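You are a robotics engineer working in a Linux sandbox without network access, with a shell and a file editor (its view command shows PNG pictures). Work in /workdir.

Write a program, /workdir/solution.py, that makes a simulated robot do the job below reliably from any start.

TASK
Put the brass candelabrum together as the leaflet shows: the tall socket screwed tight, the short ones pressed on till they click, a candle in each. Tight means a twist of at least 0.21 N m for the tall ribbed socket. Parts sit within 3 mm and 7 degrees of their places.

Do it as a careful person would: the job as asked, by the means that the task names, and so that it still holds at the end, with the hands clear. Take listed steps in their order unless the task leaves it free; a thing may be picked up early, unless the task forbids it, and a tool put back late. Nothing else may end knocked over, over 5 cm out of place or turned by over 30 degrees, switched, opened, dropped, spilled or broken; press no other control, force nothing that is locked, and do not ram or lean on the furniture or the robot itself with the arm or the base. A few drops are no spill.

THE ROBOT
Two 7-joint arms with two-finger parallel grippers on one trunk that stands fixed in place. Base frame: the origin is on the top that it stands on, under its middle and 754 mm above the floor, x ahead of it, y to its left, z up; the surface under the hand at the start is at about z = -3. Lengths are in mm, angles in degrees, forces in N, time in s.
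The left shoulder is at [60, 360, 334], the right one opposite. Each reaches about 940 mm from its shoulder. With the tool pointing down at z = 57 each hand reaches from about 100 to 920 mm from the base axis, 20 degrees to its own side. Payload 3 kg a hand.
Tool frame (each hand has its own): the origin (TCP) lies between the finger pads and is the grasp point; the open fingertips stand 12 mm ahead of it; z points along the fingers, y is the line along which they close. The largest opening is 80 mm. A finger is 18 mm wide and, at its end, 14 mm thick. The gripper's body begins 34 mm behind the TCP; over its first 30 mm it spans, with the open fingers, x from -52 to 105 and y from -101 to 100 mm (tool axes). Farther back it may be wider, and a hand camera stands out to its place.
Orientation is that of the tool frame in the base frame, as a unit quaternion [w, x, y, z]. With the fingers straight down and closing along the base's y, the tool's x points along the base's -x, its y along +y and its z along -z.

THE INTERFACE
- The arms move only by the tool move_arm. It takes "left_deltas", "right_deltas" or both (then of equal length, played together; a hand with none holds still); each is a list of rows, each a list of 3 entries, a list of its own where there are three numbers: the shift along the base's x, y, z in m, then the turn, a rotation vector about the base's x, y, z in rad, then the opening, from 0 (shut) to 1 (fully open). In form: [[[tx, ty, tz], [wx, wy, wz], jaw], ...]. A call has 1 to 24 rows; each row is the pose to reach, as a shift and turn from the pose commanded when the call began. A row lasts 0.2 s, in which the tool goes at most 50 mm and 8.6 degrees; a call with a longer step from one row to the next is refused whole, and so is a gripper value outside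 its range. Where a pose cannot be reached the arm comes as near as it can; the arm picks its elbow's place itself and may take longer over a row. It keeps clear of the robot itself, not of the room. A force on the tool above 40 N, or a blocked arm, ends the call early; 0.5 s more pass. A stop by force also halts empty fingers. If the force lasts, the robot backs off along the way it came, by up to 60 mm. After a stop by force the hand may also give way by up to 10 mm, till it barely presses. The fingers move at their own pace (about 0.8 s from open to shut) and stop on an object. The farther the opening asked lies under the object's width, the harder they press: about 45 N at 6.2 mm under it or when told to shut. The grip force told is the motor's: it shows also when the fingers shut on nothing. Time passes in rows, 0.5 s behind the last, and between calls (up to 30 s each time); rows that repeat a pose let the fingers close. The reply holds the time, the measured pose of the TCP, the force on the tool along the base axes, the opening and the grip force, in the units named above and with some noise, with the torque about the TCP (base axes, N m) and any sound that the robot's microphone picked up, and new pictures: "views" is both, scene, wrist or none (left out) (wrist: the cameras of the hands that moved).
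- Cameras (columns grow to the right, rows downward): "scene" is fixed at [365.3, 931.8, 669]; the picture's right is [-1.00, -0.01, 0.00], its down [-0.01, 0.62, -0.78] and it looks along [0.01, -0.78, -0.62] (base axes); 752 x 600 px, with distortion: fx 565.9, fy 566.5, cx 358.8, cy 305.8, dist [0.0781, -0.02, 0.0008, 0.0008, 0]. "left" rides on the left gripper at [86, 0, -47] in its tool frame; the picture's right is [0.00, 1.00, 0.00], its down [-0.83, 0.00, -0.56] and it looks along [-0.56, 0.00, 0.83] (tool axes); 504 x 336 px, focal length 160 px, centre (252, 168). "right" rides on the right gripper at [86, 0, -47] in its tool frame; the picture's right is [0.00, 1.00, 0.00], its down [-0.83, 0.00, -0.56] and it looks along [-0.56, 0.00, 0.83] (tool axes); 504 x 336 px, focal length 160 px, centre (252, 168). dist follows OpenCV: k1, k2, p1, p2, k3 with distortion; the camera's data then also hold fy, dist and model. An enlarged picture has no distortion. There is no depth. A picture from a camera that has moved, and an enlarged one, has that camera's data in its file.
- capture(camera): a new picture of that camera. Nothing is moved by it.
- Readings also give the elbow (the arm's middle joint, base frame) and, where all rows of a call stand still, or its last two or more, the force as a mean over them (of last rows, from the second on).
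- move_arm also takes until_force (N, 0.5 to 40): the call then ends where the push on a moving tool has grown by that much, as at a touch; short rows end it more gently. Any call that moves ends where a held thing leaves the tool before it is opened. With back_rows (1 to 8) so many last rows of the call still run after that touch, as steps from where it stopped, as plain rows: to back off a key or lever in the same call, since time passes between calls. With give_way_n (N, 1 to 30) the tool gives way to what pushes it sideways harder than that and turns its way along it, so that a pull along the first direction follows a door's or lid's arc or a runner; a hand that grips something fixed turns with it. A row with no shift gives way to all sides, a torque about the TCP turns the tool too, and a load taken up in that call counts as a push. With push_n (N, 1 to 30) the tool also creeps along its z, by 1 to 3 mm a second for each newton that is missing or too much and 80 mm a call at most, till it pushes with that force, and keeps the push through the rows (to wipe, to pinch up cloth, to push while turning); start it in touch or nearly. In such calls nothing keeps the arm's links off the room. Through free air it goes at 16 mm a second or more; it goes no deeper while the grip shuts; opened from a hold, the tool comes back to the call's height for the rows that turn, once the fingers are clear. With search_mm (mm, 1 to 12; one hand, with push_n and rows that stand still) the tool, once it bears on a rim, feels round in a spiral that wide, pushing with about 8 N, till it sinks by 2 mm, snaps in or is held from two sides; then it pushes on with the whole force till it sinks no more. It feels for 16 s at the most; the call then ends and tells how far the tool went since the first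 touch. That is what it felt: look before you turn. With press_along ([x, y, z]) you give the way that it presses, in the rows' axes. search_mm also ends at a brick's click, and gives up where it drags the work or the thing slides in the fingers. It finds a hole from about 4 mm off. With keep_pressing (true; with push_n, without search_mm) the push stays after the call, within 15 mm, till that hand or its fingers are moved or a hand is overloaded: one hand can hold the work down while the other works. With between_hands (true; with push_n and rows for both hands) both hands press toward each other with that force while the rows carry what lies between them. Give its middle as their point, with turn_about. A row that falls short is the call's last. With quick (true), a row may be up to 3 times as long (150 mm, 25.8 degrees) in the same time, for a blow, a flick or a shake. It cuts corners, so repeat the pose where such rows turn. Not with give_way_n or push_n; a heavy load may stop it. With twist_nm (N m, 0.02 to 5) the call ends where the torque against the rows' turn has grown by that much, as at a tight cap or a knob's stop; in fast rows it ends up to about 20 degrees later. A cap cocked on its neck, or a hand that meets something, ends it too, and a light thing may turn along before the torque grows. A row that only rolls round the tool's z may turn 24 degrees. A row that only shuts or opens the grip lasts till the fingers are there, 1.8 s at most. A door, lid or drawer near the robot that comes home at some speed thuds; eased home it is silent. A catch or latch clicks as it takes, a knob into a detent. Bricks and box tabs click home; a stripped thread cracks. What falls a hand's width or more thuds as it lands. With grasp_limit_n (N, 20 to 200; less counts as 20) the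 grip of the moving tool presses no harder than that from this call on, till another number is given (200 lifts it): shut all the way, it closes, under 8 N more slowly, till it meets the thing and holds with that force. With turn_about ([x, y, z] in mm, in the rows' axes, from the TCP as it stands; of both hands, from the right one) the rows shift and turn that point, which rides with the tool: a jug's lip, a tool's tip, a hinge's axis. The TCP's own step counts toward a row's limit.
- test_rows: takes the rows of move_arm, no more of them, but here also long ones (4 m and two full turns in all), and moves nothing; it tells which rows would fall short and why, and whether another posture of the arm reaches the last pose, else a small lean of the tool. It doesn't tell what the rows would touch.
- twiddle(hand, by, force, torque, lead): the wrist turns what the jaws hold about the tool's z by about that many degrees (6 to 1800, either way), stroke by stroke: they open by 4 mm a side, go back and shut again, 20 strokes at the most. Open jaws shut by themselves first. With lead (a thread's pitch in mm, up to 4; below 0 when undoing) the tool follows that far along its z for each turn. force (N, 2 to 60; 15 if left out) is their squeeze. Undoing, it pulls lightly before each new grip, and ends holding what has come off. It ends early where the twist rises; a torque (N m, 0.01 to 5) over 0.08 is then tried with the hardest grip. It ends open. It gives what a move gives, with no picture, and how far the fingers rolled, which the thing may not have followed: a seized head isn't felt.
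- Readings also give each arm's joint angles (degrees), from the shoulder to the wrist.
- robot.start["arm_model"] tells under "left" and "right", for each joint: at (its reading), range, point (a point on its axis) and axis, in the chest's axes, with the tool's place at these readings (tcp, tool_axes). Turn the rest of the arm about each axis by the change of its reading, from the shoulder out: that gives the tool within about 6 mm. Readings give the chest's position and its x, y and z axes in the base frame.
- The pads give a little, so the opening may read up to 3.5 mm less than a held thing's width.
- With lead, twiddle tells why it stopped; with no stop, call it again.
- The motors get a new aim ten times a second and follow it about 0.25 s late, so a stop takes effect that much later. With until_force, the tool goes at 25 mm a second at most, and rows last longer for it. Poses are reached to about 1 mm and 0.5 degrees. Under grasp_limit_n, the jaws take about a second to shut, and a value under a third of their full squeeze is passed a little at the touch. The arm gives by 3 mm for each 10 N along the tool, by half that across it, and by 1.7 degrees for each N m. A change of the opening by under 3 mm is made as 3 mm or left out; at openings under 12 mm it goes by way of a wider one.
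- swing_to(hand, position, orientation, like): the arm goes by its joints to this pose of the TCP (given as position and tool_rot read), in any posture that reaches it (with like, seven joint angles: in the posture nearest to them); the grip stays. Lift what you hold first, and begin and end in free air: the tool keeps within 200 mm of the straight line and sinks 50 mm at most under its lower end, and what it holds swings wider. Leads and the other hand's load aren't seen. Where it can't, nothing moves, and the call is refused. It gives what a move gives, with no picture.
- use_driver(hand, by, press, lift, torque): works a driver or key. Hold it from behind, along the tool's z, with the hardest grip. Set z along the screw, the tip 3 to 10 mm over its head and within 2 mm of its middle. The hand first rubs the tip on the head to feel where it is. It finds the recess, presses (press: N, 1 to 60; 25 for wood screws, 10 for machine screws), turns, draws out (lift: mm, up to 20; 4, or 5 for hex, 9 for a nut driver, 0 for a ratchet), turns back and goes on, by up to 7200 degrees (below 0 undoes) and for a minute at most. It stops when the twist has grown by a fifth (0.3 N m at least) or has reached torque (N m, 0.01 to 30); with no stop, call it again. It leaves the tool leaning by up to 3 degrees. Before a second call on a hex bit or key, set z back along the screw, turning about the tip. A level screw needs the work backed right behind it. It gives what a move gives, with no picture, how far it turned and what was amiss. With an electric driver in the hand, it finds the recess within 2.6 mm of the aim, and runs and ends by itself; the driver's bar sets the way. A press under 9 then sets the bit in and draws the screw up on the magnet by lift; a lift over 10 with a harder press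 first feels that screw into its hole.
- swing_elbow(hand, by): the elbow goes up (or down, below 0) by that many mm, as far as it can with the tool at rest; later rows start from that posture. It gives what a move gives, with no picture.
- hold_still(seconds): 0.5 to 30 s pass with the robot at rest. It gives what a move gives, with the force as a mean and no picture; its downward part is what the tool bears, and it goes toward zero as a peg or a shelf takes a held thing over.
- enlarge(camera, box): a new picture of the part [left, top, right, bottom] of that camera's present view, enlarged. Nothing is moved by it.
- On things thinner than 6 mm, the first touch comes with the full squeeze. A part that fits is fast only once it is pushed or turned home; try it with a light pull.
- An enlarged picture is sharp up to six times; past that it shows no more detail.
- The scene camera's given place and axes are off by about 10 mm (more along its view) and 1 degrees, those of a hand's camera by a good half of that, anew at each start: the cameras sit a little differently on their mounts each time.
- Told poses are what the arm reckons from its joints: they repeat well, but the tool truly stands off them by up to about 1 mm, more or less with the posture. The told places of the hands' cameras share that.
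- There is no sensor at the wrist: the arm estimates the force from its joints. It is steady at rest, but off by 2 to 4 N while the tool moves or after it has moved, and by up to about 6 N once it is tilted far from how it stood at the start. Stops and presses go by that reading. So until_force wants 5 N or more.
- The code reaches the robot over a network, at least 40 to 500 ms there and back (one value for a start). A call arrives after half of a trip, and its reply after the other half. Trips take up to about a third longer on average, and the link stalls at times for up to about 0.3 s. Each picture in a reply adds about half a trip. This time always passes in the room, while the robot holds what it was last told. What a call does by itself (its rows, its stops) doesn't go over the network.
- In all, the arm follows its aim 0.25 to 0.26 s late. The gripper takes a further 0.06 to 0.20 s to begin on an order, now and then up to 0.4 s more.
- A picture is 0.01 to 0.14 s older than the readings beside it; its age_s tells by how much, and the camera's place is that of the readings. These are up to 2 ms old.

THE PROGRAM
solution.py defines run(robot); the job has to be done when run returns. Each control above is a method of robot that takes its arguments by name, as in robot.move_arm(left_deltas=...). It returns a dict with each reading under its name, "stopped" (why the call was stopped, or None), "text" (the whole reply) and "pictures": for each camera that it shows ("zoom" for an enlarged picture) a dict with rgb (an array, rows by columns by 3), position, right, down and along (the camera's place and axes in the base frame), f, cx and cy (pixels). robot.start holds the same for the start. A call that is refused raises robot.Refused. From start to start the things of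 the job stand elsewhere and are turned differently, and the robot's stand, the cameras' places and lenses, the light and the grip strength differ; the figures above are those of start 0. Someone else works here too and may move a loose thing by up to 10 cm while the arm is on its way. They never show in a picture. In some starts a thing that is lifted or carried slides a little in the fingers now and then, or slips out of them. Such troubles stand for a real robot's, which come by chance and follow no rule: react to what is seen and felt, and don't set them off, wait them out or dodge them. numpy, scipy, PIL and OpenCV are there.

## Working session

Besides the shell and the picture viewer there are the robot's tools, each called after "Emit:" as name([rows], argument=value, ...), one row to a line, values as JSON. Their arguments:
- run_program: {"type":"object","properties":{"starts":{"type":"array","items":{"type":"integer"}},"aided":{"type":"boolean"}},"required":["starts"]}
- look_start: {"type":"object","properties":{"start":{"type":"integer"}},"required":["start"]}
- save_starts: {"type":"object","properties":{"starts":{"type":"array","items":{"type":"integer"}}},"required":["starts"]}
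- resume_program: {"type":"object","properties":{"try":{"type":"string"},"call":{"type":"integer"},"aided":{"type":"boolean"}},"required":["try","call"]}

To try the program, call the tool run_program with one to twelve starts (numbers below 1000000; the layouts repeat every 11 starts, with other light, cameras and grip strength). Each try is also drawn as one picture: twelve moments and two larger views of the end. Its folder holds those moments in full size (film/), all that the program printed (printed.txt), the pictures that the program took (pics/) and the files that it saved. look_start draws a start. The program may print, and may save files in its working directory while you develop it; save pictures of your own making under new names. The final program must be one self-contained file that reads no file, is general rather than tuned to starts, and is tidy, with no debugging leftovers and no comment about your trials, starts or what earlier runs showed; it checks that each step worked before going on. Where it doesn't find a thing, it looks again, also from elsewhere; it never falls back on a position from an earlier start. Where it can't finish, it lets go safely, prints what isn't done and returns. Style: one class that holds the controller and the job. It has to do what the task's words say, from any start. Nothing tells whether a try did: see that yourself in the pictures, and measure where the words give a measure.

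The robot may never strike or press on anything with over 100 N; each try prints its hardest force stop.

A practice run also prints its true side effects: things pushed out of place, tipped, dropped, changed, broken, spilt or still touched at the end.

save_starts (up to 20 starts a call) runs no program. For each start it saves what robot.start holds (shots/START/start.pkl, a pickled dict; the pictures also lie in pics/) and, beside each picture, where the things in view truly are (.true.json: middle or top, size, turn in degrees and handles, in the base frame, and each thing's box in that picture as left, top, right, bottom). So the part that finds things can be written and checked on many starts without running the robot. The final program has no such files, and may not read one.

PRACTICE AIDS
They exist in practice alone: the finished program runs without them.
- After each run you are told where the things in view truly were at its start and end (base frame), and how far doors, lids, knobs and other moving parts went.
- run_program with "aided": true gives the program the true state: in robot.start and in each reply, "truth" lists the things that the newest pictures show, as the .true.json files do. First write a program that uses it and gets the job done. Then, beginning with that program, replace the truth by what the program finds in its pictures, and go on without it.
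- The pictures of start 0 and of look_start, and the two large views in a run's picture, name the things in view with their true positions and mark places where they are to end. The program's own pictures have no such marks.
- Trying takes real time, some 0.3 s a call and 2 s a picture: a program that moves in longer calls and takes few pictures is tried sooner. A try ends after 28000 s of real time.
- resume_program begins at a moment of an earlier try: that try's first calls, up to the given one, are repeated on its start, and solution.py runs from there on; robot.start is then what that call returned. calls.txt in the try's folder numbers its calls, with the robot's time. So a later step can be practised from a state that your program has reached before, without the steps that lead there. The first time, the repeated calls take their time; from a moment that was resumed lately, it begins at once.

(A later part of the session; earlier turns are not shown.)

```bash
cd /workdir; ls; ls src; wc -l src/*; cat src/k_job.py
```

```text
build.py
dev
mont.py
pics
runs
shots
solution.py
src
src_v17
src_v27
start0
v
a_head.py
b_shapes.py
c_vision.py
d_arms.py
e_job.py
f_control.py
g_seeing.py
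h_survey.py
i_search.py
j_hands.py
k_job.py
   93 src/a_head.py
  177 src/b_shapes.py
  207 src/c_vision.py
   87 src/d_arms.py
   84 src/e_job.py
  213 src/f_control.py
   51 src/g_seeing.py
   52 src/h_survey.py
  135 src/i_search.py
  266 src/j_hands.py
  342 src/k_job.py
 1707 total
    # --------------------------------------------------------------------------------- job

    def fetch(self, seat):
        """Gets a part into a hand so that it can be set onto the seat, and gives that arm."""
        kind, targets = seat.kind, seat.targets
        for _ in range(10):
            for place in WORK_AREA[0] + lattice((1, 2, 0), 1)[::2] * (150, 230, 0):
                if not any(item.kind == kind for item in self.loose):
                    self.review(place, (200, 200, 0))
            items = [item for item in self.loose if item.kind == kind]
            items = [item for item in items if is_on(item, seat)] or items
            if not items:
                raise RuntimeError(f"no {kind} is in sight")
            for variants in (1, 25):
                direct = self.plans(items, targets, 0.7 * np.arange(len(targets)), PARTS[kind].lean, variants)
                plan = self.take(plan for plan in direct if plan.cost < 16)
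                if not plan:
                    plans = self.plans(items, *self.stopovers(kind, targets), variants=variants)
                    plans += [plan for plan in direct if plan.cost >= 16]
                    plan = self.take(sorted(plans, key=lambda plan: plan.cost))
                if any(plan is each for each in direct):
                    return plan.arm
                if plan:
                    self.set_down(plan.arm, plan.goals)
                    break
            else:
                others, item = self.in_the_way(items)
                if not (others and self.clear_away(others, [middle(item)]) or self.drag(items)):
                    self.forget(*items)
                    raise RuntimeError(f"no {kind} can be grasped")
        raise RuntimeError(f"the {kind} cannot be got into the hand the right way round")

    def clear_away(self, items, avoid=()):
        """Moves one of the parts to a free spot, away from the places to avoid; tells whether it could."""
        items = [item for item in items if item.kind == items[0].kind]
        plan = self.take(self.plans(items, *self.stopovers(items[0].kind, avoid=avoid), variants=5))
        if plan:
            self.set_down(plan.arm, plan.goals)
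        return bool(plan)

    def aim(self, arm, seat):
        """Brings the held part just over its seat, by what the camera shows of both; gives the pose to lower it to."""
        near = tip_of(seat) - 10 * Z, 32
        target, first = self.bring(arm, seat.targets, tip_of(seat))
        views = [first] + self.glances(arm, near[0], 80)
        self.measure_grip(arm)
        for view, aside in product(views, (-1.5, 1.5)):
            view.blinds.append(thing(seat.kind, view.tool @ frame(aside * Y + X) @ arm.grip))
        group = [thing(item.kind, item.pose) for item in self.built]
        guide = group[self.built.index(seat.guide)]
        score = fit(group, views, (), (5, 2), (3, 3, 1), within=near)
        log("aim %.2f" % score, (guide.pose - seat.guide.pose)[:3, 3])  #D
        score = max(score, fit([guide], views, group, (1.5, 1), (1, 1, 0.5), within=(tip_of(seat), 20)))
        shift = (guide.pose - seat.guide.pose)[:3, 3]
        log("aim %.2f" % score, shift)  #D
        show("aim " + seat.kind, views, group, (), near)  #D
        if score < 0.4:
            raise RuntimeError(f"the place for the {seat.kind} is not where it was")
        return shifted(target, shift)

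    def insert(self, arm, seat):
        """Lowers the held part onto its seat; a socket stops a little higher, where its thread or catch begins."""
        for attempt in range(3):
            target = self.aim(arm, seat)
            tool, depth = target @ inverse(arm.grip), tip_of(seat)[2] - target[2, 3]
            for over, step in ((7, 3), (3, 1)):
                self.glide(arm, shifted(tool, (depth + over) * Z), step)
            log("off", twist_between(tool, arm.pose) * np.repeat((1, 57.3), 3))  #D
            if self.glide(arm, shifted(tool, -Z), 2, until_force=7) and 12 < apart(arm.pose, tool) < depth - 35:
                self.glide(arm, shifted(tool, -Z), 2, until_force=7)
            log("end", twist_between(tool, arm.pose) * np.repeat((1, 57.3), 3))  #D
            deep = tool[2, 3] + max(4, depth - (2.5 if "socket" in seat.kind else 35))
            if (attempt or seat.kind == "arm") and arm.pose[2, 3] > deep:
                self.feel_in(arm)
            if arm.pose[2, 3] < deep:
                return
        raise RuntimeError(f"the {seat.kind} does not go onto its seat")

    def feel_in(self, arm):
        """Works a part that bears on a rim or a corner into its place."""
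        down = dict(push_n=8, press_along=DOWN)
        self.play(arm, [arm.pose] * 4, search_mm=4, **down)
        if arm.held.kind == "arm":
            part = arm.pose @ arm.grip
            self.play(arm, [part @ turn(Z, 6 * np.sin(i * np.pi / 12)) @ inverse(arm.grip) for i in range(24)], **down)

    def screw(self, seat, item):
        """Screws a socket down in strokes, slow ones near the end, till it is tight; gives the arm that did it."""
        plan = next(filter(self.reach, self.plans([item], seat.targets, lean=0)), None)
        if not plan:
            raise RuntimeError("the tall socket cannot be reached on its seat")
        arm, model, stopped, seat.caught = plan.arm, plan.arm.model, False, True
        wound = (arm.joints[6] - model.range[6].mean()) * (model.axis[6] @ model.tool_axes[2]) > 0
        begin = pointing((*item.pose[:2, 3], arm.pose[2, 3]), heading(-arm.pose[:3, 0]) + STROKE * wound, 0)
        for gap in item.pose[2, 3] - seat.pose[2, 3] - LEAD * np.arange(30):
            self.play(arm, line(arm.pose, begin, 2, 8))
            self.set_jaw(arm, 0)
            tight = stopped and self.borne_twist(arm) > 1.2 * TIGHT
            if not tight:
                begin = shifted(begin, -LEAD * Z)
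                stroke = line(arm.pose, begin @ turn(Z, STROKE), 1, 8 if gap > 2 else 1.35)
                stopped = self.play(arm, stroke, twist_nm=TIGHT)["stopped"]
            self.free_fingers(arm)
            if tight:
                return arm
        raise RuntimeError("the tall socket does not get tight")

    def borne_twist(self, arm):
        """Twists on in tiny steps, up to well over the twist asked for, and gives the most that the socket bore."""
        idle, borne = arm.torque[2], 0
        for _ in range(8):
            if borne < 1.6 * TIGHT:
                self.play(arm, [arm.pose @ turn(Z, 0.35)] * 5)
                borne = max(borne, arm.torque[2] - idle)
        return borne

    def free_fingers(self, arm):
        """Opens the fingers; a pad that clings to the socket holds them back, and gives in to a light, steady pull."""
        self.set_jaw(arm, arm.opening + 10)
        for _ in range(60):
            if arm.opening < arm.jaw - 1:
                self.play(arm, [arm.pose] * 6, push_n=12, press_along=Z.tolist())

    def press(self, seat, item):
        """Presses on a socket's rim, harder and harder, till it clicks and is home; gives the arm that did it."""
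        plans = self.touches(item, carry(item.pose, item.form.height * Z), (0, -6, 6, -12, 12), 0 * Z)
        plan = next(filter(self.reach, sorted(plans, key=lambda plan: plan.cost + abs(plan.way.lean))), None)
        if not plan:
            raise RuntimeError("the short socket cannot be reached on its seat")
        arm, least = plan.arm, 30 if seat.caught else 22
        self.glide(arm, frame(arm.pose[:3, 3] - 3 * Z, plan.tool[:3, :3]), 0.7, until_force=5)
        for force in (10, 14, 18, 22, 26, 30, 30, 30):
            self.play(arm, [arm.pose] * 6, push_n=force, press_along=DOWN)
            if seat.caught and force >= least:
                break
        else:
            self.glide(arm, shifted(arm.pose, -4 * Z), 0.3, until_force=5)
        self.play(arm, [arm.pose] * 6, push_n=3, press_along=DOWN)
        self.glide(arm, shifted(arm.pose, 20 * Z), 5)
        if not seat.caught:
            raise RuntimeError("the short socket does not click")
        return arm

    def occupant(self, seat, views, others):
        """The part as the views show it on a seat, or stuck on its way there, with its score."""
        yaws = (0, -4, 4) if seat.kind == "arm" else (0,)
        guesses = [thing(seat.kind, shifted(seat.pose, rise * Z) @ turn(Z, yaw))
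                   for rise in np.arange(0, seat.depth + 4, 4) for yaw in yaws]
        for guess in guesses:
            guess.score = fit([guess], views, others, (4, 3, 2, 1), (2, 2, 1.5), (4, 4, 3))
        best = max(guesses, key=lambda guess: guess.score + 0.03 * (apart(guess.pose, seat.pose) < 3))
        log("check", seat.kind, "%.2f" % best.score, twist_between(seat.pose, best.pose) * np.repeat((1, 57.3), 3))  #D
        show("check " + seat.kind, views, [best], others)  #D
        return best

    def inspect(self, seat, arm=None):
        """Looks whether a seat holds its part, first with this arm from where it is; one that sits amiss is loose."""
        there = [item for item in self.loose if is_on(item, seat)]
        self.built += [seat] * (seat not in self.built)
        sight = middle(seat), 2 * seat.form.half.max() + 50
        seen, sits = [], False
        for views in chain([self.glances(arm, *sight)] if arm else [], self.close_ups(*sight)):
            part = self.occupant(seat, views, self.screens(seat, *there))
            if part.score > 0.47:
                seen.append(part)
                level = angle_between(part.pose[:3, 2], Z) < (3.5 if "socket" in seat.kind else 6)
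                sits = level and apart(part.pose, seat.pose) < 6 and abs(part.pose[2, 3] - seat.pose[2, 3]) < 3
            if sits:
                break
        self.loose = [item for item in self.loose if item not in there]
        if sits and (seat.fast or "socket" not in seat.kind):
            return True
        self.built.remove(seat)
        self.loose += sorted(seen, key=lambda part: part.score)[-1:]
        seat.caught, seat.fast = seat.caught and bool(seen), False
        return False

    def add(self, seat):
        """Sets a part onto a seat, fastens it if it is a socket, and looks whether it sits."""
        save(self, seat.kind)  #D
        if not all([self.inspect(other) for other in seat.after]):
            raise RuntimeError(f"a {seat.after[0].kind} has moved from its place")
        seat.pose = seat.guide.pose @ seat.offset
        seat.targets = [shifted(seat.pose, short * Z) for short in np.arange(0, np.clip(seat.depth - 35, 1, 60), 5)]
        there = [item for item in self.loose if is_on(item, seat)]
        seat.caught = seat.caught and bool(there) and "socket" in seat.kind
        if not seat.caught:
            arm, self.seat = self.fetch(seat), seat
            self.insert(arm, seat)
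            there = [self.let_go(arm)]
        if "socket" in seat.kind:
            self.seat = seat
            arm, seat.fast = (self.screw if seat.kind == "tall socket" else self.press)(seat, there[0]), True
        sits, self.seat = self.inspect(seat, arm), None
        if not sits:
            raise RuntimeError(f"the {seat.kind} does not sit in its place")

    def fill(self, seats):
        for seat in seats:
            if seat not in self.built:
                self.add(seat)

    def recover(self, place):
        """Empties the hands after a mishap at a place, and looks anew: there, and all over if a part is missing."""
        if self.seat and self.seat not in self.built:
            self.built.append(self.seat)  # its part may have landed on it
        self.draw_back()
        if np.linalg.norm((place - self.foot.pose[:3, 3])[:2]) < 180:
            self.find_foot()
        self.empty_hands()
        if self.seat:
            self.inspect(self.seat)
            self.seat = None
        self.review(place)
        if self.missing():
            self.review(*WORK_AREA, [view for arm in self.arms for view in self.overlook(arm, STATIONS)])

    def persist(self, step, *arguments):
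        """Does a step of the job, and after a mishap again, for as long as the job gets on."""
        failures, place = [], None
        while True:
            try:
                if place is not None:
                    self.recover(place)
                    place = None
                return step(*arguments)
            except (RuntimeError, self.robot.Refused):
                log("TROUBLE", sys.exc_info()[1])  #D
                save(self, "trouble")  #D
                failures.append(len(self.built))
                if failures.count(failures[-1]) == TRIES:
                    raise
                self.tried.append(min(self.arms, key=lambda arm: arm.resting).pose)
                place = self.tried[-1][:3, 3] if place is None else place

    def move_work(self, pose):
        """Notes a new pose of the foot, with all that is on it."""
        motion = pose @ inverse(self.foot.pose)
        for item in self.built + [item for item in self.loose if self.seat and is_on(item, self.seat)]:
            item.pose = motion @ item.pose

    def find_foot(self):
        """Looks whether the work still stands where it did, and finds it anew if not."""
        foot = thing("foot", self.foot.pose)
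        views = self.look_around(middle(foot), 300)
        best_matches([foot], views, (), lattice((130, 130, 0), 4), 4)
        score = fit([foot], views, (), (6, 3, 1.5), (4, 4, 0.5))
        log("foot %.2f" % score, (foot.pose - self.foot.pose)[:3, 3])  #D
        if score > 0.35 and apart(foot.pose, self.foot.pose) > 3:
            self.move_work(foot.pose)
            branch = next((item for item in self.built if item.kind == "arm" and item is not self.seat), None)
            if branch:
                yaws = np.arange(-44, 45)
                scores = [match([thing("arm", branch.pose @ turn(Z, yaw))], views, (), Z[None] * 0, 2) for yaw in yaws]
                self.move_work(foot.pose @ turn(Z, yaws[np.argmax(scores)]))
            else:
                self.find_square()

    def find_square(self):
        """Finds how the foot's square stem is turned, from close by."""
        arm, near, yaws = self.arms[0], (carry(self.foot.pose, 148 * Z), 30), []
        for side in (-30, 0, 30, 60):
            tool = pointing((0, 0, 0), side, 0)
            if self.travel(arm, shifted(tool, near[0] - carry(tool, np.array((25, 0, 70))))):
                views = [self.look(arm, near[0], 50)]
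                guesses = [thing("foot", frame(self.foot.pose[:3, 3]) @ turn(Z, yaw)) for yaw in range(0, 90, 10)]
                for guess in guesses:
                    guess.score = fit([guess], views, (), (3, 1, 0.6, 0.6), (2, 2, 1), (0, 0, 8), near)
                best = max(guesses, key=lambda guess: guess.score)
                if best.score < 0.5:
                    raise RuntimeError("the foot is not where it was")
                yaws.append(heading(best.pose[:3, 0]))
                show("square", views, [best], (), near)  #D
        log("square", np.array(yaws))  #D
        if not yaws:
            raise RuntimeError("the foot's stem cannot be looked at")
        mean = np.angle(np.exp(4j * np.radians(yaws)).sum(), deg=True) / 4
        self.foot.pose = frame(self.foot.pose[:3, 3]) @ turn(Z, mean + np.median((yaws - mean + 45) % 90 - 45))

    def find_pegs(self, branches):
        """Finds how the arms have come to lie within their play on the stem."""
        views = sum(islice(self.close_ups(middle(branches[0]), 260), 2), [])
        for branch in branches:
            guesses = [thing("arm", branch.pose @ turn(Z, yaw)) for yaw in (0, -2, 2, -4, 4)]
            others = [item for item in self.built if item is not branch]
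            best = max(guesses, key=lambda guess: fit([guess], views, others, (3, 2, 1), (2, 2, 1), (0, 0, 2)))
            log("pegs", twist_between(branch.pose, best.pose) * np.repeat((1, 57.3), 3))  #D
            branch.pose = frame(branch.pose[:3, 3], best.pose[:3, :3])
        show("pegs", views, branches, self.built)  #D

    def make_room(self):
        """Moves away the parts that could no longer be grasped once the arms are on."""
        crown = [thing("arm", self.foot.pose @ frame(z * Z) @ turn(Z, yaw)) for z, yaw in ((100, 0), (116, 90))]
        crown += [thing(kind, branch.pose @ frame((x, 0, 18))) for branch in crown for x in (-100, 100)
                  for kind in ("pan", "short socket")]
        for item in list(self.loose):
            if item.kind not in ("column", "arm") and np.linalg.norm((item.pose - self.foot.pose)[:2, 3]) < 230:
                self.built += crown
                cost = min(self.stances(arm, item.kind, [item.pose], grips(item.kind), [item])[1].min()
                           for arm in self.arms)
                del self.built[-len(crown):]
                if cost > 15:
                    log("make room", item.kind, middle(item), cost)  #D
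                    self.clear_away([item])

    def build(self):
        """The steps of the leaflet, in its order."""
        stack = (("column", 30, 0), ("arm", 100, 0), ("arm", 116, 90), ("ball", 132, 0), ("pan", 162, 0),
                 ("tall socket", 165, 0))
        stem = [make_seat(kind, self.foot, frame(z * Z) @ turn(Z, yaw), 175 - z) for kind, z, yaw in stack]
        pans = [make_seat("pan", branch, frame((x, 0, 16)), 13.5) for branch in stem[1:3] for x in (-100, 100)]
        sockets = [make_seat("short socket", pan.guide, shifted(pan.offset, 3 * Z), 10.5, [pan]) for pan in pans]
        candles = [make_seat("candle", cup, frame((cup.form.height - CUP) * Z), CUP) for cup in sockets + stem[-1:]]
        candles[0].after = sockets  # the jolt of one click can tip a socket that clicked before
        self.persist(self.find_square)
        self.persist(self.fill, stem[:1])
        self.persist(self.make_room)
        self.persist(self.fill, stem)
        self.persist(self.find_pegs, stem[1:3])
        self.persist(self.fill, pans + sockets + candles)
        for candle in candles:
            self.persist(self.inspect, candle)
        self.persist(self.fill, candles)

    def run(self):
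        try:
            self.survey()
            self.build()
        except (RuntimeError, self.robot.Refused) as trouble:
            log(traceback.format_exc())  #D
            done = [item.kind for item in self.built if item is not self.seat]
            left = [f"{part.count - done.count(kind)} x {kind}" for kind, part in PARTS.items()
                    if done.count(kind) < part.count]
            print(f"Not finished: {trouble}. Not in place: {', '.join(left) or 'nothing that is known'}.")
        for step in [self.draw_back, self.empty_hands] + [partial(self.rest, arm) for arm in self.arms]:
            with suppress(RuntimeError, self.robot.Refused):
                step()


def run(robot):
    return guarded(lambda: Assembler(Spy(robot)).run())  #D
    Assembler(robot).run()
```

```bash
cd /workdir; cat src/e_job.py src/f_control.py
```

```text
# ------------------------------------------------------------------------------------- parts
# count: how many there are; rests: the tilts at which it can lie; holds: heights of the pads on its axis, each
# with the width that the fingers meet there; lean: how far the hand may lean from its axis while it is fitted.

PARTS = {
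    "column": Record(count=1, rests=(0, 92.5, 180), holds=((69, 32), (29, 35)), lean=60),
    "arm": Record(count=2, rests=(0,), holds=((12.5, 32),), lean=15),
    "ball": Record(count=1, rests=(0, 54, 90, 180), holds=((15, 36),), lean=60),
    "pan": Record(count=5, rests=(0, 90, 180), holds=((11.5, 44), (12.7, 44), (13.8, 44), (-4.8, 44)), lean=35),
    "tall socket": Record(count=1, rests=(0, 90, 180), holds=((44, 30), (22, 33)), lean=60),
    "short socket": Record(count=4, rests=(0, 90, 180), holds=((30, 30), (23, 30)), lean=60),
    "candle": Record(count=5, rests=(0, 90), holds=((76, 21), (62, 21)), lean=60),
}
LEANS = [0] + [side * lean for side in (1, -1) for lean in (15, 25, 35, 45, 52, 60, 75, 90, 105, 120, 135)]
PAD = frame(-3 * Z)  # the TCP, seen from the middle of the pads
TIGHT = 0.21  # N m
STROKE = 95  # how far the tall socket is turned with one grip
LEAD = 1.25 * STROKE / 360  # and how far it sinks with that
TRIES = 8
PLAY = 8  # the fingers open by so much more than a part's width
CUP = 24  # how deep a candle stands in its socket
DRAG = 35  # how far a part is slid out of a corner
DOWN = [0, 0, -1]
FLAT = ("table", "tray")
WORK_AREA = np.array((260, 90, 0)), (290, 600, 0)
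CAMERA = frame((86, 0, -47), np.transpose([Y, (-0.8264, 0, -0.5631), (-0.5631, 0, 0.8264)]))
FOCUS, PICTURE = 160, np.array((504, 336))
STATIONS = [(420, 300, 350, -170, 0), (430, 380, 350, -10, 34), (330, 120, 350, 45, 18)]


def resting(kind, place, tilt, yaw):
    """The pose of a part that lies, tilted and turned, with its middle over a place."""
    form, lean = SHAPES[kind], turn(X, tilt)
    corners = np.array([(0, -r, z) for _, profile in form.lathes for r, z in profile]) - form.middle
    return frame(place - carry(lean, corners)[:, 2].min() * Z) @ turn(Z, yaw) @ lean @ frame(-form.middle)


@lru_cache(None)
def grips(kind, variant=0):
    """The ways to hold a part: its pose in the tool's frame, the width between the fingers and the hand's lean.

    A skew grip lets a lying part swivel as it likes, so it serves only to carry it with the same side up.
    The variants are turned and shifted a little, for narrow spots.
    """
    form, ways = SHAPES[kind], []
    spin, tip, aside, up = np.random.default_rng(variant).uniform(-1, 1, 4) * (7.5, 6, 4.5, 3) * bool(variant)
    pad = PAD @ frame(min(form.radius - 13.5, 0) * Z)  # a thin part lies nearer to the fingertips
    yaws = (-25, 25) if kind == "arm" else (0,)  # held straight, an arm's end would cover the camera
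    for (rank, (height, width)), lean, yaw in product(enumerate(PARTS[kind].holds), LEANS, yaws):
        tool = turn(Z, yaw + spin) @ pointing((aside, 0, height + up * min(abs(lean) / 35, 1)), 0, lean + tip) @ pad
        ways.append(Record(pose=inverse(tool), width=width, lean=abs(lean), skew=False, cost=rank / 2 + abs(lean) / 40))
    yaws = range(-75, 76, 15) if "socket" in kind else (0,) if kind in ("ball", "column") else ()
    for yaw, side, tilt in product(yaws, (0, 180), range(-45, 46, 15)):
        tool = frame(form.middle) @ turn(X, -90) @ pointing((4 + up / 3) * Z, yaw + side + spin, tilt + tip) @ PAD
        width = min(4 * np.ceil(np.abs(tool[:3, 1]) @ form.half / 2), 80 - PLAY)
        ways.append(Record(pose=inverse(tool), width=width, lean=180, skew=True, cost=5 if yaw else 3))
    return [way for way in ways if (room(BODY_BALLS[:, :3], [thing(kind, way.pose)]) > BODY_BALLS[:, 3]).all()]


def make_seat(kind, guide, offset, depth, after=()):
    """The place of a part at an offset from its guide, which it first meets depth mm higher.

    after are the seats to look at before it is filled. A socket is caught once it can't simply be lifted off,
    and fast once it is tight or has clicked.
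    """
    return Record(**vars(thing(kind, guide.pose @ offset)), guide=guide, offset=offset, depth=depth, after=after,
                  caught=False, fast=False)


def tip_of(seat):
    return carry(seat.pose, seat.depth * Z)


def is_on(item, seat):
    """Whether a part is on a seat, or stuck on its way there."""
    return item.kind == seat.kind and rod_distance(item.pose[:3, 3], seat.pose[:3, 3], tip_of(seat)) < 10


def spins(kind):
    """The turns that leave a part looking the same."""
    flips = [np.eye(4)] + [frame(SHAPES[kind].height * Z) @ turn(X, 180)] * (kind == "ball")
    return np.array([flip @ turn(Z, angle) for flip in flips for angle in range(0, 360, 180 if kind == "arm" else 15)])


class Assembler:
    """The controller of both arms, what it knows of the table, and the job.

    A step that did not work raises RuntimeError; the job then looks again and tries anew.
    """

    def __init__(self, robot):
        self.robot = robot
        self.arms = []
        for name in ("left", "right"):
            model = Record(**{key: np.array(value, float) for key, value in robot.start["arm_model"][name].items()})
            model.chest = frame(robot.start["chest position"], np.transpose(robot.start["chest axes"]))
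            side = np.sign(model.point[0, 1])
            self.arms.append(Record(name=name, model=model, side=side, mount=np.eye(4), jaw=80.0, held=None, grip=None,
                                    rest=pointing((430, 660 * side, 420), 40 * side, 0), resting=False, body=[],
                                    barred=None))
        self.fixtures = [thing("post", np.eye(4))]
        self.fixtures += [thing(kind, frame(arm.model.point[0] * (1, 1, 0)))
                          for arm in self.arms for kind in ("arm base", "arm guard")]
        self.loose, self.built, self.trays, self.foot = [], [], [], None
        self.seat = None  # the seat to which a part is on its way
        self.tried, self.searched = [], []  # tool poses and places that are better not tried again
        self.read(robot.start)

    # ------------------------------------------------------------------------------ moving

    def read(self, reply):
        for arm in self.arms:
            if f"{arm.name}_position" in reply:
                axes = Rotation.from_quat(np.roll(reply[f"{arm.name}_tool_rot"], -1)).as_matrix()
                arm.pose = frame(reply[f"{arm.name}_position"], axes)
                arm.joints = np.array(reply[f"{arm.name}_joint angles"])
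                arm.force, arm.torque = (np.array(reply[f"{arm.name}_{key}"]) for key in ("force", "ft_torque"))
                arm.opening = reply[f"{arm.name}_opening"]
        sounds = [sound for sound in ("snap", "click", "pop") if sound in str(reply.get("heard"))]
        if sounds and self.seat:
            self.seat.caught = "pop" not in sounds
        return reply

    def rows(self, arm, poses):
        twists = twist_between(arm.pose, np.array(poses))
        for before, rotation in zip(twists[:, 3:], twists[1:, 3:]):
            if before @ rotation < -4:  # past half a turn: go on the same way round
                rotation -= 2 * np.pi * unit(rotation)
        return {f"{arm.name}_deltas": [[(t[:3] / 1000).tolist(), t[3:].tolist(), arm.jaw / 80] for t in twists]}

    def play(self, arm, poses, slack=3.5, **options):
        """Moves through the poses, one a row, and gives the last reply; only a stop that was asked for is allowed."""
        for first in range(0, len(poses), 24):
            some = poses[first:first + 24]
            reply = self.read(self.robot.move_arm(**self.rows(arm, some), **options))
            stop = reply["stopped"]
            if arm.held and (arm.opening < 5 or "left the tool" in str(stop)):
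                lost, arm.held = arm.held, None
                raise RuntimeError(f"the {lost.kind} slipped out of the hand")
            if any("out of reach" in key for key in reply) and apart(arm.pose, some[-1]) > slack:
                raise RuntimeError("the arm fell short of its goal")
            if stop and (not options or "limit" in stop and "push_n" not in options):
                raise RuntimeError(stop)
            if stop:
                break
        return reply

    def glide(self, arm, goal, step=12.0, **options):
        """Moves straight to the goal, and tells whether the hand was stopped on the way."""
        return bool(self.play(arm, line(arm.pose, goal, step), **options)["stopped"])

    def set_jaw(self, arm, opening):
        arm.jaw = float(np.clip(opening, 0, 80))
        self.play(arm, [arm.pose] * 3)

    def things(self, *but):
        return [item for item in self.fixtures + self.built + self.loose if item not in but]

    @staticmethod
    def bulk(arm):
        """Balls round a hand as it is now, with what it holds."""
        load = [load_balls(arm.held.kind, arm.grip)] if arm.held else []
        return np.vstack([hand_balls(max(arm.opening, arm.jaw))] + load)

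    def gaps(self, arm, tools, balls, joints=None, ignore=()):
        """For each tool pose, how far (up to 25 mm) each ball and, with joints, the arm stays from everything."""
        centres, radii, own = placed(balls, tools), balls[:, 3], np.zeros((len(tools), 0))
        if joints is not None:
            upper, lower = link_balls(arm.model, joints)
            body = placed(BODY_BALLS, tools)[:, :, None]
            own = (np.linalg.norm(body - upper[:, None], axis=3).min(2) - BODY_BALLS[:, 3] - 65).min(1, initial=25)
            centres, radii = np.concatenate([centres, lower], 1), np.r_[radii, np.full(lower.shape[1], 65)]
        things = self.things(*ignore) + [part for other in self.arms if other is not arm for part in other.body]
        return np.c_[room(centres, things, radii + 25) - radii, own]

    def clearance(self, arm, tools, balls, joints=None, ignore=()):
        return self.gaps(arm, np.array(tools), balls, joints, ignore).min(1)

    def ease(self, arm, tools, balls, ignore=()):
        """A cost for standing in each pose: low with room and far from the joints' ends, infinite if impossible."""
        cost = np.full(len(tools), np.inf)
        for some in np.array_split(np.arange(len(tools)), 1 + len(tools) // 500):
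            some = some[self.clearance(arm, tools[some], balls, ignore=ignore) > 1]
            if len(some):
                joints, spare = postures(arm.model, tools[some])
                gaps = self.gaps(arm, tools[some], balls, joints, ignore)
                good = (spare > 2) & (gaps.min(1) > 1)
                cost[some[good]] = (15 / spare[good] + 3 * np.linalg.norm(1 / gaps[good] - 1 / 25, axis=1)
                                    + np.abs(joints - arm.joints)[good].max(1) / 300)
        for pose in self.tried:
            cost += 3 * np.exp(-np.sum(((tools - pose) / (0.6, 0.6, 0.6, 70)) ** 2, axis=(1, 2)))
        return cost

    def arches(self, arm, goal, balls):
        """Ways to the goal that follow the joints' straight way, lifted to several heights."""
        end = postures(arm.model, goal[None])[0][0]
        share = np.linspace(0, 1, 8 + int(np.abs(end - arm.joints).max() / 3))
        course = kinematics(arm.model, arm.joints + np.outer(share, end - arm.joints))[2]
        errors = twist_between(course[[0, -1]], np.array([arm.pose, goal]))
        course = np.array([nudged(pose, (1 - s, s) @ errors) for pose, s in zip(course, share)])
        lowest = (placed(balls, course)[..., 2] - balls[:, 3]).min(1)
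        far = np.linalg.norm((goal - arm.pose)[:2, 3]) > 120
        floors = [z for z in (60, 130, 200, 270, 340) if z > lowest.min() and (z > 100 or not far)]
        if not far or lowest.min() > 130:
            yield course
        for floor, rise, fall in product(floors, (1e-6, 0.35), (1e-6, 0.35)):
            lifted = course.copy()
            ramp = np.clip(np.minimum((share + 1e-6) / rise, (1 + 1e-6 - share) / fall), 0, 1)
            lifted[:, 2, 3] += np.maximum(floor - lowest, 0) * ramp
            yield np.array([arm.pose] + line(arm.pose, lifted[0], 10) + list(lifted[1:]) + line(lifted[-1], goal, 10))

    def route(self, arm, goal, beyond=()):
        """The rows of a free way to the goal, slow where it is low or narrow; the poses beyond must be in reach."""
        balls = self.bulk(arm)
        least = min(2, self.clearance(arm, [arm.pose, goal], balls).min() - 1)
        ways = []
        for way in self.arches(arm, goal, balls):
            gaps = ndimage.minimum_filter1d(self.clearance(arm, way, balls), 3)[1:]
            if gaps.min() > least:
                moves = np.linalg.norm(twist_between(way[:-1], way[1:]).reshape(-1, 2, 3), axis=2)
                sinking = -np.diff(np.minimum(way[:, 2, 3], 110))
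                rows = 1e-6 + np.max([moves @ (1, 100) / np.clip(2 * gaps, 6, 40), 7.7 * moves[:, 1], sinking / 6], 0)
                ways.append((rows @ (1 + 20 / np.maximum(gaps, 1)), way, np.r_[0, np.cumsum(rows)]))
        for _, way, times in sorted(ways, key=lambda entry: entry[0]):
            marks = np.interp(np.linspace(0, times[-1], int(times[-1]) + 2)[1:-1], times, np.arange(len(way)))
            poses = [nudged(way[int(m)], m % 1 * twist_between(way[int(m)], way[int(m) + 1])) for m in marks] + [goal]
            if self.can_follow(arm, poses + list(beyond)):
                return poses
        return None

    def can_follow(self, arm, poses):
        """Whether the joints stay in their ranges and the arm stays clear on the way through the poses."""
        if poses[-1] is arm.barred:
            return False
        joints = [arm.joints[None]]
        for pose in poses:
            joints.append(follow(arm.model, joints[-1], pose, 3)[0])
        joints = np.vstack(joints)
        spare = leeway(arm.model, joints)
        gaps = self.clearance(arm, [arm.pose] + poses, BODY_BALLS, joints)
        if spare.min() < min(1.5, spare[0] - 0.2) or gaps.min() < min(0, gaps[0] - 1):
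            return False
        reply = self.robot.test_rows(**self.rows(arm, poses[::-(len(poses) // 24 + 1)][::-1]))
        if "no clear posture" in reply["text"] and poses[-1] is not arm.rest:
            arm.barred = poses[-1]
        return not any("would fall short" in key for key in reply)

    def travel(self, arm, goal, beyond=()):
        """Takes the hand to the goal, with the other arm out of the way; tells whether there was a way."""
        for other in self.arms:
            if other is not arm and goal is not arm.rest:
                self.rest(other)
        self.raise_elbow(arm)
        poses = self.route(arm, goal, beyond)
        for _ in range(2):
            if not poses and self.clearance(arm, [arm.pose], self.bulk(arm), arm.joints[None])[0] < 7:
                self.back_off(arm)
                poses = self.route(arm, goal, beyond)
        if poses:
            arm.resting = False
            self.play(arm, poses)
        return bool(poses)

    def raise_elbow(self, arm):
        """Brings the elbow back up where it has strayed, if the hand has room."""
        elbows = kinematics(arm.model, np.vstack([arm.joints, postures(arm.model, arm.pose[None])[0]]))[0][:, 3]
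        strayed = np.linalg.norm(elbows[0] - elbows[1]) > 70 and elbows[0, 2] < elbows[1, 2] - 3
        if strayed and self.clearance(arm, [arm.pose], hand_balls(arm.opening))[0] > 10:
            with suppress(self.robot.Refused):
                self.read(self.robot.swing_elbow(hand=arm.name, by=200))

    def back_off(self, arm):
        """Moves the hand a step, in the direction in which it gains the most room."""
        goals = np.array([shifted(arm.pose, 25 * way) for way in unit(lattice((1, 1, 1), 1)) if way.any()])
        joints = follow(arm.model, np.tile(arm.joints, (len(goals), 1)), goals, 4)[0]
        gaps = np.c_[self.gaps(arm, goals, self.bulk(arm), joints), 2 * leeway(arm.model, joints)]
        least = min(2, self.clearance(arm, [arm.pose], self.bulk(arm))[0] - 1)
        for goal in goals[np.argsort(np.exp(-gaps / 8).sum(1) - goals[:, 2, 3] / 100)]:
            poses = line(arm.pose, goal, 4)
            if self.clearance(arm, poses, self.bulk(arm)).min() > least and self.can_follow(arm, poses):
                self.play(arm, poses, np.inf, until_force=12)
                return

    def rest(self, arm):
        """Takes an arm aside and notes the room that it takes up there."""
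        for attempt in range(TRIES):
            if arm.resting:
                return
            if attempt and not self.travel(arm, pointing((450, 330 * arm.side, 380), 0, 0)):
                self.back_off(arm)
            arm.resting = self.travel(arm, arm.rest)
            centres = np.vstack([*np.concatenate(link_balls(arm.model, arm.joints[None]), 1),
                                 carry(arm.pose, lattice((50, 50, 0), 50) - 50 * Z)])
            arm.body = [Record(form=shape(rods=[(centre, centre, 80) for centre in centres]), pose=np.eye(4))]
        if not arm.resting:
            raise RuntimeError(f"the {arm.name} arm finds no way out")
```

```bash
cd /workdir; cat src/j_hands.py
```

```text
    # ---------------------------------------------------------------------------- handling

    def stances(self, arm, kind, poses, ways, ignore, lift=20):
        """Tool poses that hold a part in each pose, by each grip and from each side, and what they cost.

        The hand must be free to draw back from there, and to rise by lift.
        """
        spun = np.array(poses)[:, None, None] @ spins(kind)
        tools = spun @ inverse(np.array([way.pose for way in ways]))[:, None]
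        levers = (tools - spun @ frame(SHAPES[kind].middle))[..., :2, 3]
        tilts = angle_between(tools[..., :3, 2], -Z)
        widths, skew, cost = np.array([(way.width, way.skew, way.cost) for way in ways]).T[..., None]
        cost = cost + (tilts / 35) ** 2
        cost[(tilts > 66) | (np.linalg.norm(levers, axis=-1) > 25) | (skew > 0) & (spun[..., 2, 1] < 0.97)] = np.inf
        moves = (0, 0, 1), (25, 0, 0), (55, 0, 0.3), (0, lift, 0.3)
        for (back, up, weight), width in product(moves, set(widths.flat)):
            alive = np.isfinite(cost) & (widths == width)
            moved = frame(up * Z) @ tools[alive] @ frame(-back * Z)
            cost[alive] += (weight + 0.01) * self.ease(arm, moved, hand_balls(width + PLAY), ignore)
        return tools, cost

    def plans(self, items, goals, onward=0.0, lean=180, variants=1):
        """The ways to take one of the parts and set it into one of the goal poses; onward is what each goal adds."""
        kind, found = items[0].kind, []
        ways = [way for variant in range(variants) for way in grips(kind, variant) if way.lean <= lean]
        for arm in self.arms if len(goals) else ():
            setting = {}
            for item in items:
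                tools, taking = (part[0] for part in self.stances(arm, kind, [item.pose], ways, [item]))
                usable = [w for w in np.argsort(taking.min(1))[:12] if np.isfinite(taking[w].min())]
                new = [w for w in usable if w not in setting]
                if new:
                    cost = self.stances(arm, kind, goals, [ways[w] for w in new], items * (len(items) == 1), 50)[1]
                    setting.update(zip(new, cost.min(2).T))
                for w in usable:
                    costs = setting[w] + onward
                    found += [Record(cost=taking[w, s] + costs.min(), arm=arm, item=item, tool=tools[w, s], way=ways[w],
                                     goals=[goals[g] for g in np.argsort(costs)[:np.isfinite(costs).sum()]])
                              for s in np.argsort(taking[w])[:2]]
        return sorted((plan for plan in found if np.isfinite(plan.cost)), key=lambda plan: plan.cost)[:12]

    def stopovers(self, kind, targets=(), avoid=()):
        """Poses on free spots of the trays, and what it costs to take a part on from each, to the targets if given."""
        spots = np.vstack([carry(tray.pose, lattice((105, 105, 0), 21) + tray.form.height * Z) for tray in self.trays])
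        space = room(spots + 15 * Z, self.screens(), 90) - SHAPES[kind].half[0]
        cost = 100 / np.maximum(space, 1) + 300 / np.maximum(room(spots + 80 * Z, self.screens(), 150), 1)
        cost[space < 25] = np.inf
        for place in [self.foot.pose[:3, 3], *avoid]:
            cost += np.maximum(240 - np.linalg.norm(spots - place, axis=1), 0) / 15
        poses = []
        for _ in range(6):
            spot = spots[cost.argmin()]
            if np.isfinite(cost.min()):
                poses += [resting(kind, spot, tilt, yaw) for tilt in PARTS[kind].rests if tilt == 0 or 80 < tilt < 100
                          for yaw in range(0, 360, 45 if tilt else 360)]
            cost += np.maximum(150 - np.linalg.norm(spots - spot, axis=1), 0) / 40
        if not poses:
            return [], np.zeros(0)
        ways = [way for way in grips(kind) if not way.skew]
        stance = np.hstack([self.stances(arm, kind, poses, ways, ())[1].min(2) for arm in self.arms])
        ending = np.tile([0 if way.lean <= PARTS[kind].lean else np.inf for way in ways], 2)
        if len(targets):
            ending += np.hstack([self.stances(arm, kind, targets, ways, (), 50)[1].min((0, 2)) for arm in self.arms])
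        onward = np.full(len(poses), np.inf)
        for _ in range(3):
            onward = (stance + np.minimum(ending, (stance + onward[:, None]).min(0))).min(1) + 3
        return poses, onward

    def in_the_way(self, items):
        """The loose neighbours to clear away so that one of the parts can be grasped, and that part."""
        options = []
        for item, arm in product(items, self.arms):
            ways = grips(item.kind)
            tools, cost = (part[0] for part in self.stances(arm, item.kind, [item.pose], ways, self.loose))
            for w, s in np.argwhere(np.isfinite(cost)):
                balls = hand_balls(ways[w].width + PLAY)
                swept = placed(balls, np.array([shifted(tools[w, s], 20 * Z)]
                                               + [tools[w, s] @ frame(-back * Z) for back in (0, 25, 55)]))
                others = [other for other in self.loose
                          if other is not item and (room(swept, [other], 60) - balls[:, 3]).min() < 2]
                options += [(cost[w, s] + 15 * len(others), others, item)] * bool(others)
        return min(options, key=lambda option: option[0], default=(0, [], None))[1:]

    def approach(self, arm, hover, beyond):
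        """Comes to a pose over and beside the hover pose; tells whether there was a way."""
        away = unit(hover[:3, 3] - beyond[:3, 3])
        firsts = np.array([shifted(hover, back * away) @ frame(aside * Y)
                           for back, aside in ((45, 50), (45, -50), (25, 30), (25, -30), (25, 0))])
        balls = self.bulk(arm)
        least = min(4, self.clearance(arm, [hover], balls)[0] - 0.5)
        cost = self.ease(arm, firsts, balls) + (0, 0, 1, 1, 3)
        for best in np.argsort(cost)[:np.isfinite(cost).sum()]:
            down = line(firsts[best], hover, 12)
            if self.clearance(arm, down, balls).min() > least and self.travel(arm, firsts[best], down + [beyond]):
                return True
        return False

    def descend(self, arm, goal, step=12.0, force=12):
        """Moves straight to the goal, and stops if something is in the way."""
        if self.glide(arm, goal, step, until_force=force):
            if apart(arm.pose, goal) > 3:
                raise RuntimeError("the hand met something on its way")
            self.glide(arm, shifted(arm.pose, Z))

    def confirm(self, arm, item):
        """A fresh view of a loose part; one that is not there any more is forgotten."""
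        view = self.look(arm, middle(item), 2 * item.form.half.max() + 40)
        if self.showing([view], middle(item), item) and self.refit(thing(item.kind, item.pose), [view], item) < 0.4:
            show("gone " + item.kind, [view], [item], self.screens())  #D
            self.forget(item)
            raise RuntimeError(f"the {item.kind} is not where it was")
        return view

    def reach(self, plan):
        """Brings the fingers to a part as planned, by a fresh look at it; tells whether there was a way."""
        arm, item = plan.arm, plan.item
        log("plan", item.kind, arm.name, "%.1f" % plan.cost, plan.tool[:3, 3], "z", plan.tool[:3, 2], "x", plan.tool[:3, 0], "lean", plan.way.lean, "to", plan.goals[0][:3, 3], plan.goals[0][:3, 2])  #D
        item.pose, hold = plan.tool @ plan.way.pose, inverse(plan.way.pose)
        load = load_balls(item.kind, plan.way.pose)
        back = frame(min(np.min(load[:, 2] - load[:, 3]) - 20, -20) * Z)
        arm.jaw = plan.way.width + PLAY
        if not self.approach(arm, plan.tool @ back, plan.tool):
            return False
        first = self.confirm(arm, item)
        self.descend(arm, plan.tool @ back)
        views = [first, self.confirm(arm, item)]
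        self.refit(item, views)
        log("refit", twist_between(plan.tool, item.pose @ hold) * np.repeat((1, 57.3), 3))  #D
        show("take " + item.kind, views, [item], self.screens())  #D
        self.glide(arm, item.pose @ hold @ back, 5)
        self.descend(arm, item.pose @ hold, 4, 8)
        return True

    def take(self, plans):
        """Grasps a part by the first of the plans to which there is a way, and gives that plan."""
        plan = next(filter(self.reach, plans), None)
        if plan:
            arm, item, way = plan.arm, plan.item, plan.way
            self.set_jaw(arm, 0)
            if not (2 * item.form.half.min() - 4 if way.skew else way.width) - 4.5 < arm.opening < way.width + 2.5:
                raise RuntimeError(f"the fingers did not close on the {item.kind}")
            self.loose.remove(item)
            arm.held, arm.grip, arm.skew = item, inverse(arm.pose) @ item.pose, way.skew
        return plan

    def touches(self, item, point, tilts, step):
        """The ways to set the shut fingertips onto a point of a part, and to go on from there by a step."""
        angles = list(product(range(0, 360, 15), tilts))
        tools = np.array([pointing(point, yaw, tilt) @ frame((9 * np.sign(tilt), 0, -12)) for yaw, tilt in angles])
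        for arm in self.arms:
            cost = sum(self.ease(arm, moved, hand_balls(0), [item])
                       for moved in (tools, tools @ frame(-25 * Z), frame(step - 5 * Z) @ tools))
            for i in np.argsort(cost)[:min(np.isfinite(cost).sum(), 30)]:
                yield Record(cost=cost[i] + 3 * arm.resting, arm=arm, item=item, tool=tools[i], step=step,
                             goals=[item.pose],  #D
                             way=Record(pose=inverse(tools[i]) @ item.pose, width=-PLAY, lean=angles[i][1]))

    def drag(self, items):
        """Slides a low part into the open under the shut fingertips; tells whether one of them could be reached."""
        plans, steps = [], np.array([turn(Z, yaw)[:3, 0] for yaw in range(0, 360, 15)])
        for item in items:
            axis = item.pose[:3, 2]
            lying = abs(axis[2]) < 0.2
            length, height = item.form.half[[2, 1] if lying else [1, 2]]
            fronts = middle(item) + length * steps
            free = room(fronts + DRAG * steps + 25 * Z, [each for each in self.things(item) if each.kind not in FLAT])
            free *= self.ground(fronts + DRAG * steps) < self.ground(fronts - 3 * steps) + 2
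            free *= np.abs(steps @ axis) > 0.93 if lying else abs(axis[2]) > 0.99  # sideways it would roll
            if height < 21 and free.max() > 0:
                step = steps[np.argmax(free + 0.1 * ndimage.uniform_filter1d(free, 7, mode="wrap"))]
                top = middle(item) + height * Z + (5 if lying else length - 5) * step
                plans += self.touches(item, top, range(-30, 55, 6), DRAG * step)
        plan = next(filter(self.reach, sorted(plans, key=lambda plan: plan.cost)), None)
        if plan:
            arm, item = plan.arm, plan.item
            rows = [arm.pose] * 5 + line(arm.pose, shifted(arm.pose, plan.step), 2)
            self.play(arm, rows, push_n=8, press_along=DOWN)
            self.withdraw(arm)
            self.loose.remove(item)
            self.review(middle(item))
        return bool(plan)

    def withdraw(self, arm):
        """Lifts a held part till it is free, or draws the empty hand back till it is."""
        way = Z if arm.held else -arm.pose[:3, 2]
        poses = [shifted(arm.pose, far * way) for far in range(20, 170, 10)]
        balls = load_balls(arm.held.kind, arm.grip) if arm.held else np.vstack([hand_balls(0), self.bulk(arm)])
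        balls = balls[balls[:, 2] > -10] if not arm.held else balls
        self.glide(arm, poses[np.argmax(self.clearance(arm, poses, balls) > 8)], 8, slack=np.inf)

    def measure_grip(self, arm):
        """Finds how the held part sits between the fingers now."""
        item = thing(arm.held.kind, arm.grip)
        spans = [2 * item.form.half.max() + 35] + [60] * (item.kind == "arm")
        views = [self.look(arm, carry(arm.pose, middle(item)), span) for span in spans]
        for each in chain(views, *(view.blinds for view in views)):
            each.pose = inverse(arm.pose) @ each.pose
        item.pose[1, 3] -= middle(item)[1]
        guesses = [thing(item.kind, turn(Y, angle) @ item.pose) for angle in range(-24, 25, 4)]
        guesses = [item] + best_matches(guesses, views, (), lattice((10, 0, 14), 1), 1)[:2]
        for guess in guesses:
            guess.score = fit([guess], views, (), (3, 1.5, 1), (2, 0.3, 2), (0.5, 4, 4 if item.kind == "arm" else 0.5))
        item.score += 0.04
        best = max(guesses, key=lambda guess: guess.score)
        log("grip", np.array([g.score for g in guesses]), twist_between(arm.grip, best.pose) * np.repeat((1, 57.3), 3))  #D
        show("grip " + item.kind, views, [best])  #D
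        if best.score < 0.35:
            raise RuntimeError(f"the {item.kind} is not seen in the hand")
        arm.grip = best.pose

    def bring(self, arm, targets, tip=None):
        """Carries the held part over one of the targets, or over their tip; gives that target as turned, and a view."""
        self.withdraw(arm)
        way = Record(pose=arm.grip, width=arm.opening + 1, skew=arm.skew, cost=0)
        tools, cost = self.stances(arm, arm.held.kind, targets, [way], (), 50)
        tools, cost = tools.reshape(-1, 4, 4), (cost + 2 * np.arange(len(targets))[:, None, None]).ravel()
        for best in np.argsort(cost)[:min(np.isfinite(cost).sum(), 8)]:
            target = tools[best] @ arm.grip
            hover = shifted(tools[best], 15 * Z if tip is None else (tip[2] + 12 - target[2, 3]) * Z)
            log("bring %.1f" % cost[best], tools[best][:3, 3], tools[best][:3, 2], tools[best][:3, 0])  #D
            if self.approach(arm, hover, tools[best]):
                view = self.look(arm, target[:3, 3] if tip is None else tip - 10 * Z, 80)
                self.descend(arm, hover)
                return target, view
        raise RuntimeError(f"there is no way to bring the {arm.held.kind} to its place")

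    def let_go(self, arm):
        """Opens the fingers and draws them back; the part is loose again, where the hand left it."""
        item, arm.held = arm.held, None
        item.pose = arm.pose @ arm.grip
        self.loose.append(item)
        self.set_jaw(arm, arm.opening + PLAY + 1)
        self.withdraw(arm)
        return item

    def set_down(self, arm, targets):
        """Stands or lays the held part on a tray."""
        target, _ = self.bring(arm, targets)
        if not arm.skew:
            self.measure_grip(arm)
        tool = target @ inverse(arm.grip)
        self.glide(arm, shifted(tool, 5 * Z), 5)
        self.glide(arm, shifted(tool, -3 * Z), 1, until_force=5)
        log("down", twist_between(tool, arm.pose) * np.repeat((1, 57.3), 3))  #D
        self.let_go(arm).pose = target

    def draw_back(self):
        """Takes both hands off what they last worked on."""
        for arm in self.arms:
            if not arm.held and arm.jaw < arm.opening - 3:
                self.set_jaw(arm, arm.opening + PLAY)
            if not arm.resting:
                self.withdraw(arm)

    def empty_hands(self):
        """Sets a held part down on a free spot or where it came from; at worst, gently on what is below it."""
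        for arm in (arm for arm in self.arms if arm.held):
            poses, onward = self.stopovers(arm.held.kind)
            for _ in range(3):
                with suppress(RuntimeError):
                    if arm.held:
                        self.set_down(arm, [poses[i] for i in np.argsort(onward)] + [arm.held.pose])
            if arm.held:
                self.glide(arm, shifted(arm.pose, -arm.pose[2, 3] * Z), 5, slack=np.inf, until_force=7)
                self.let_go(arm)
```

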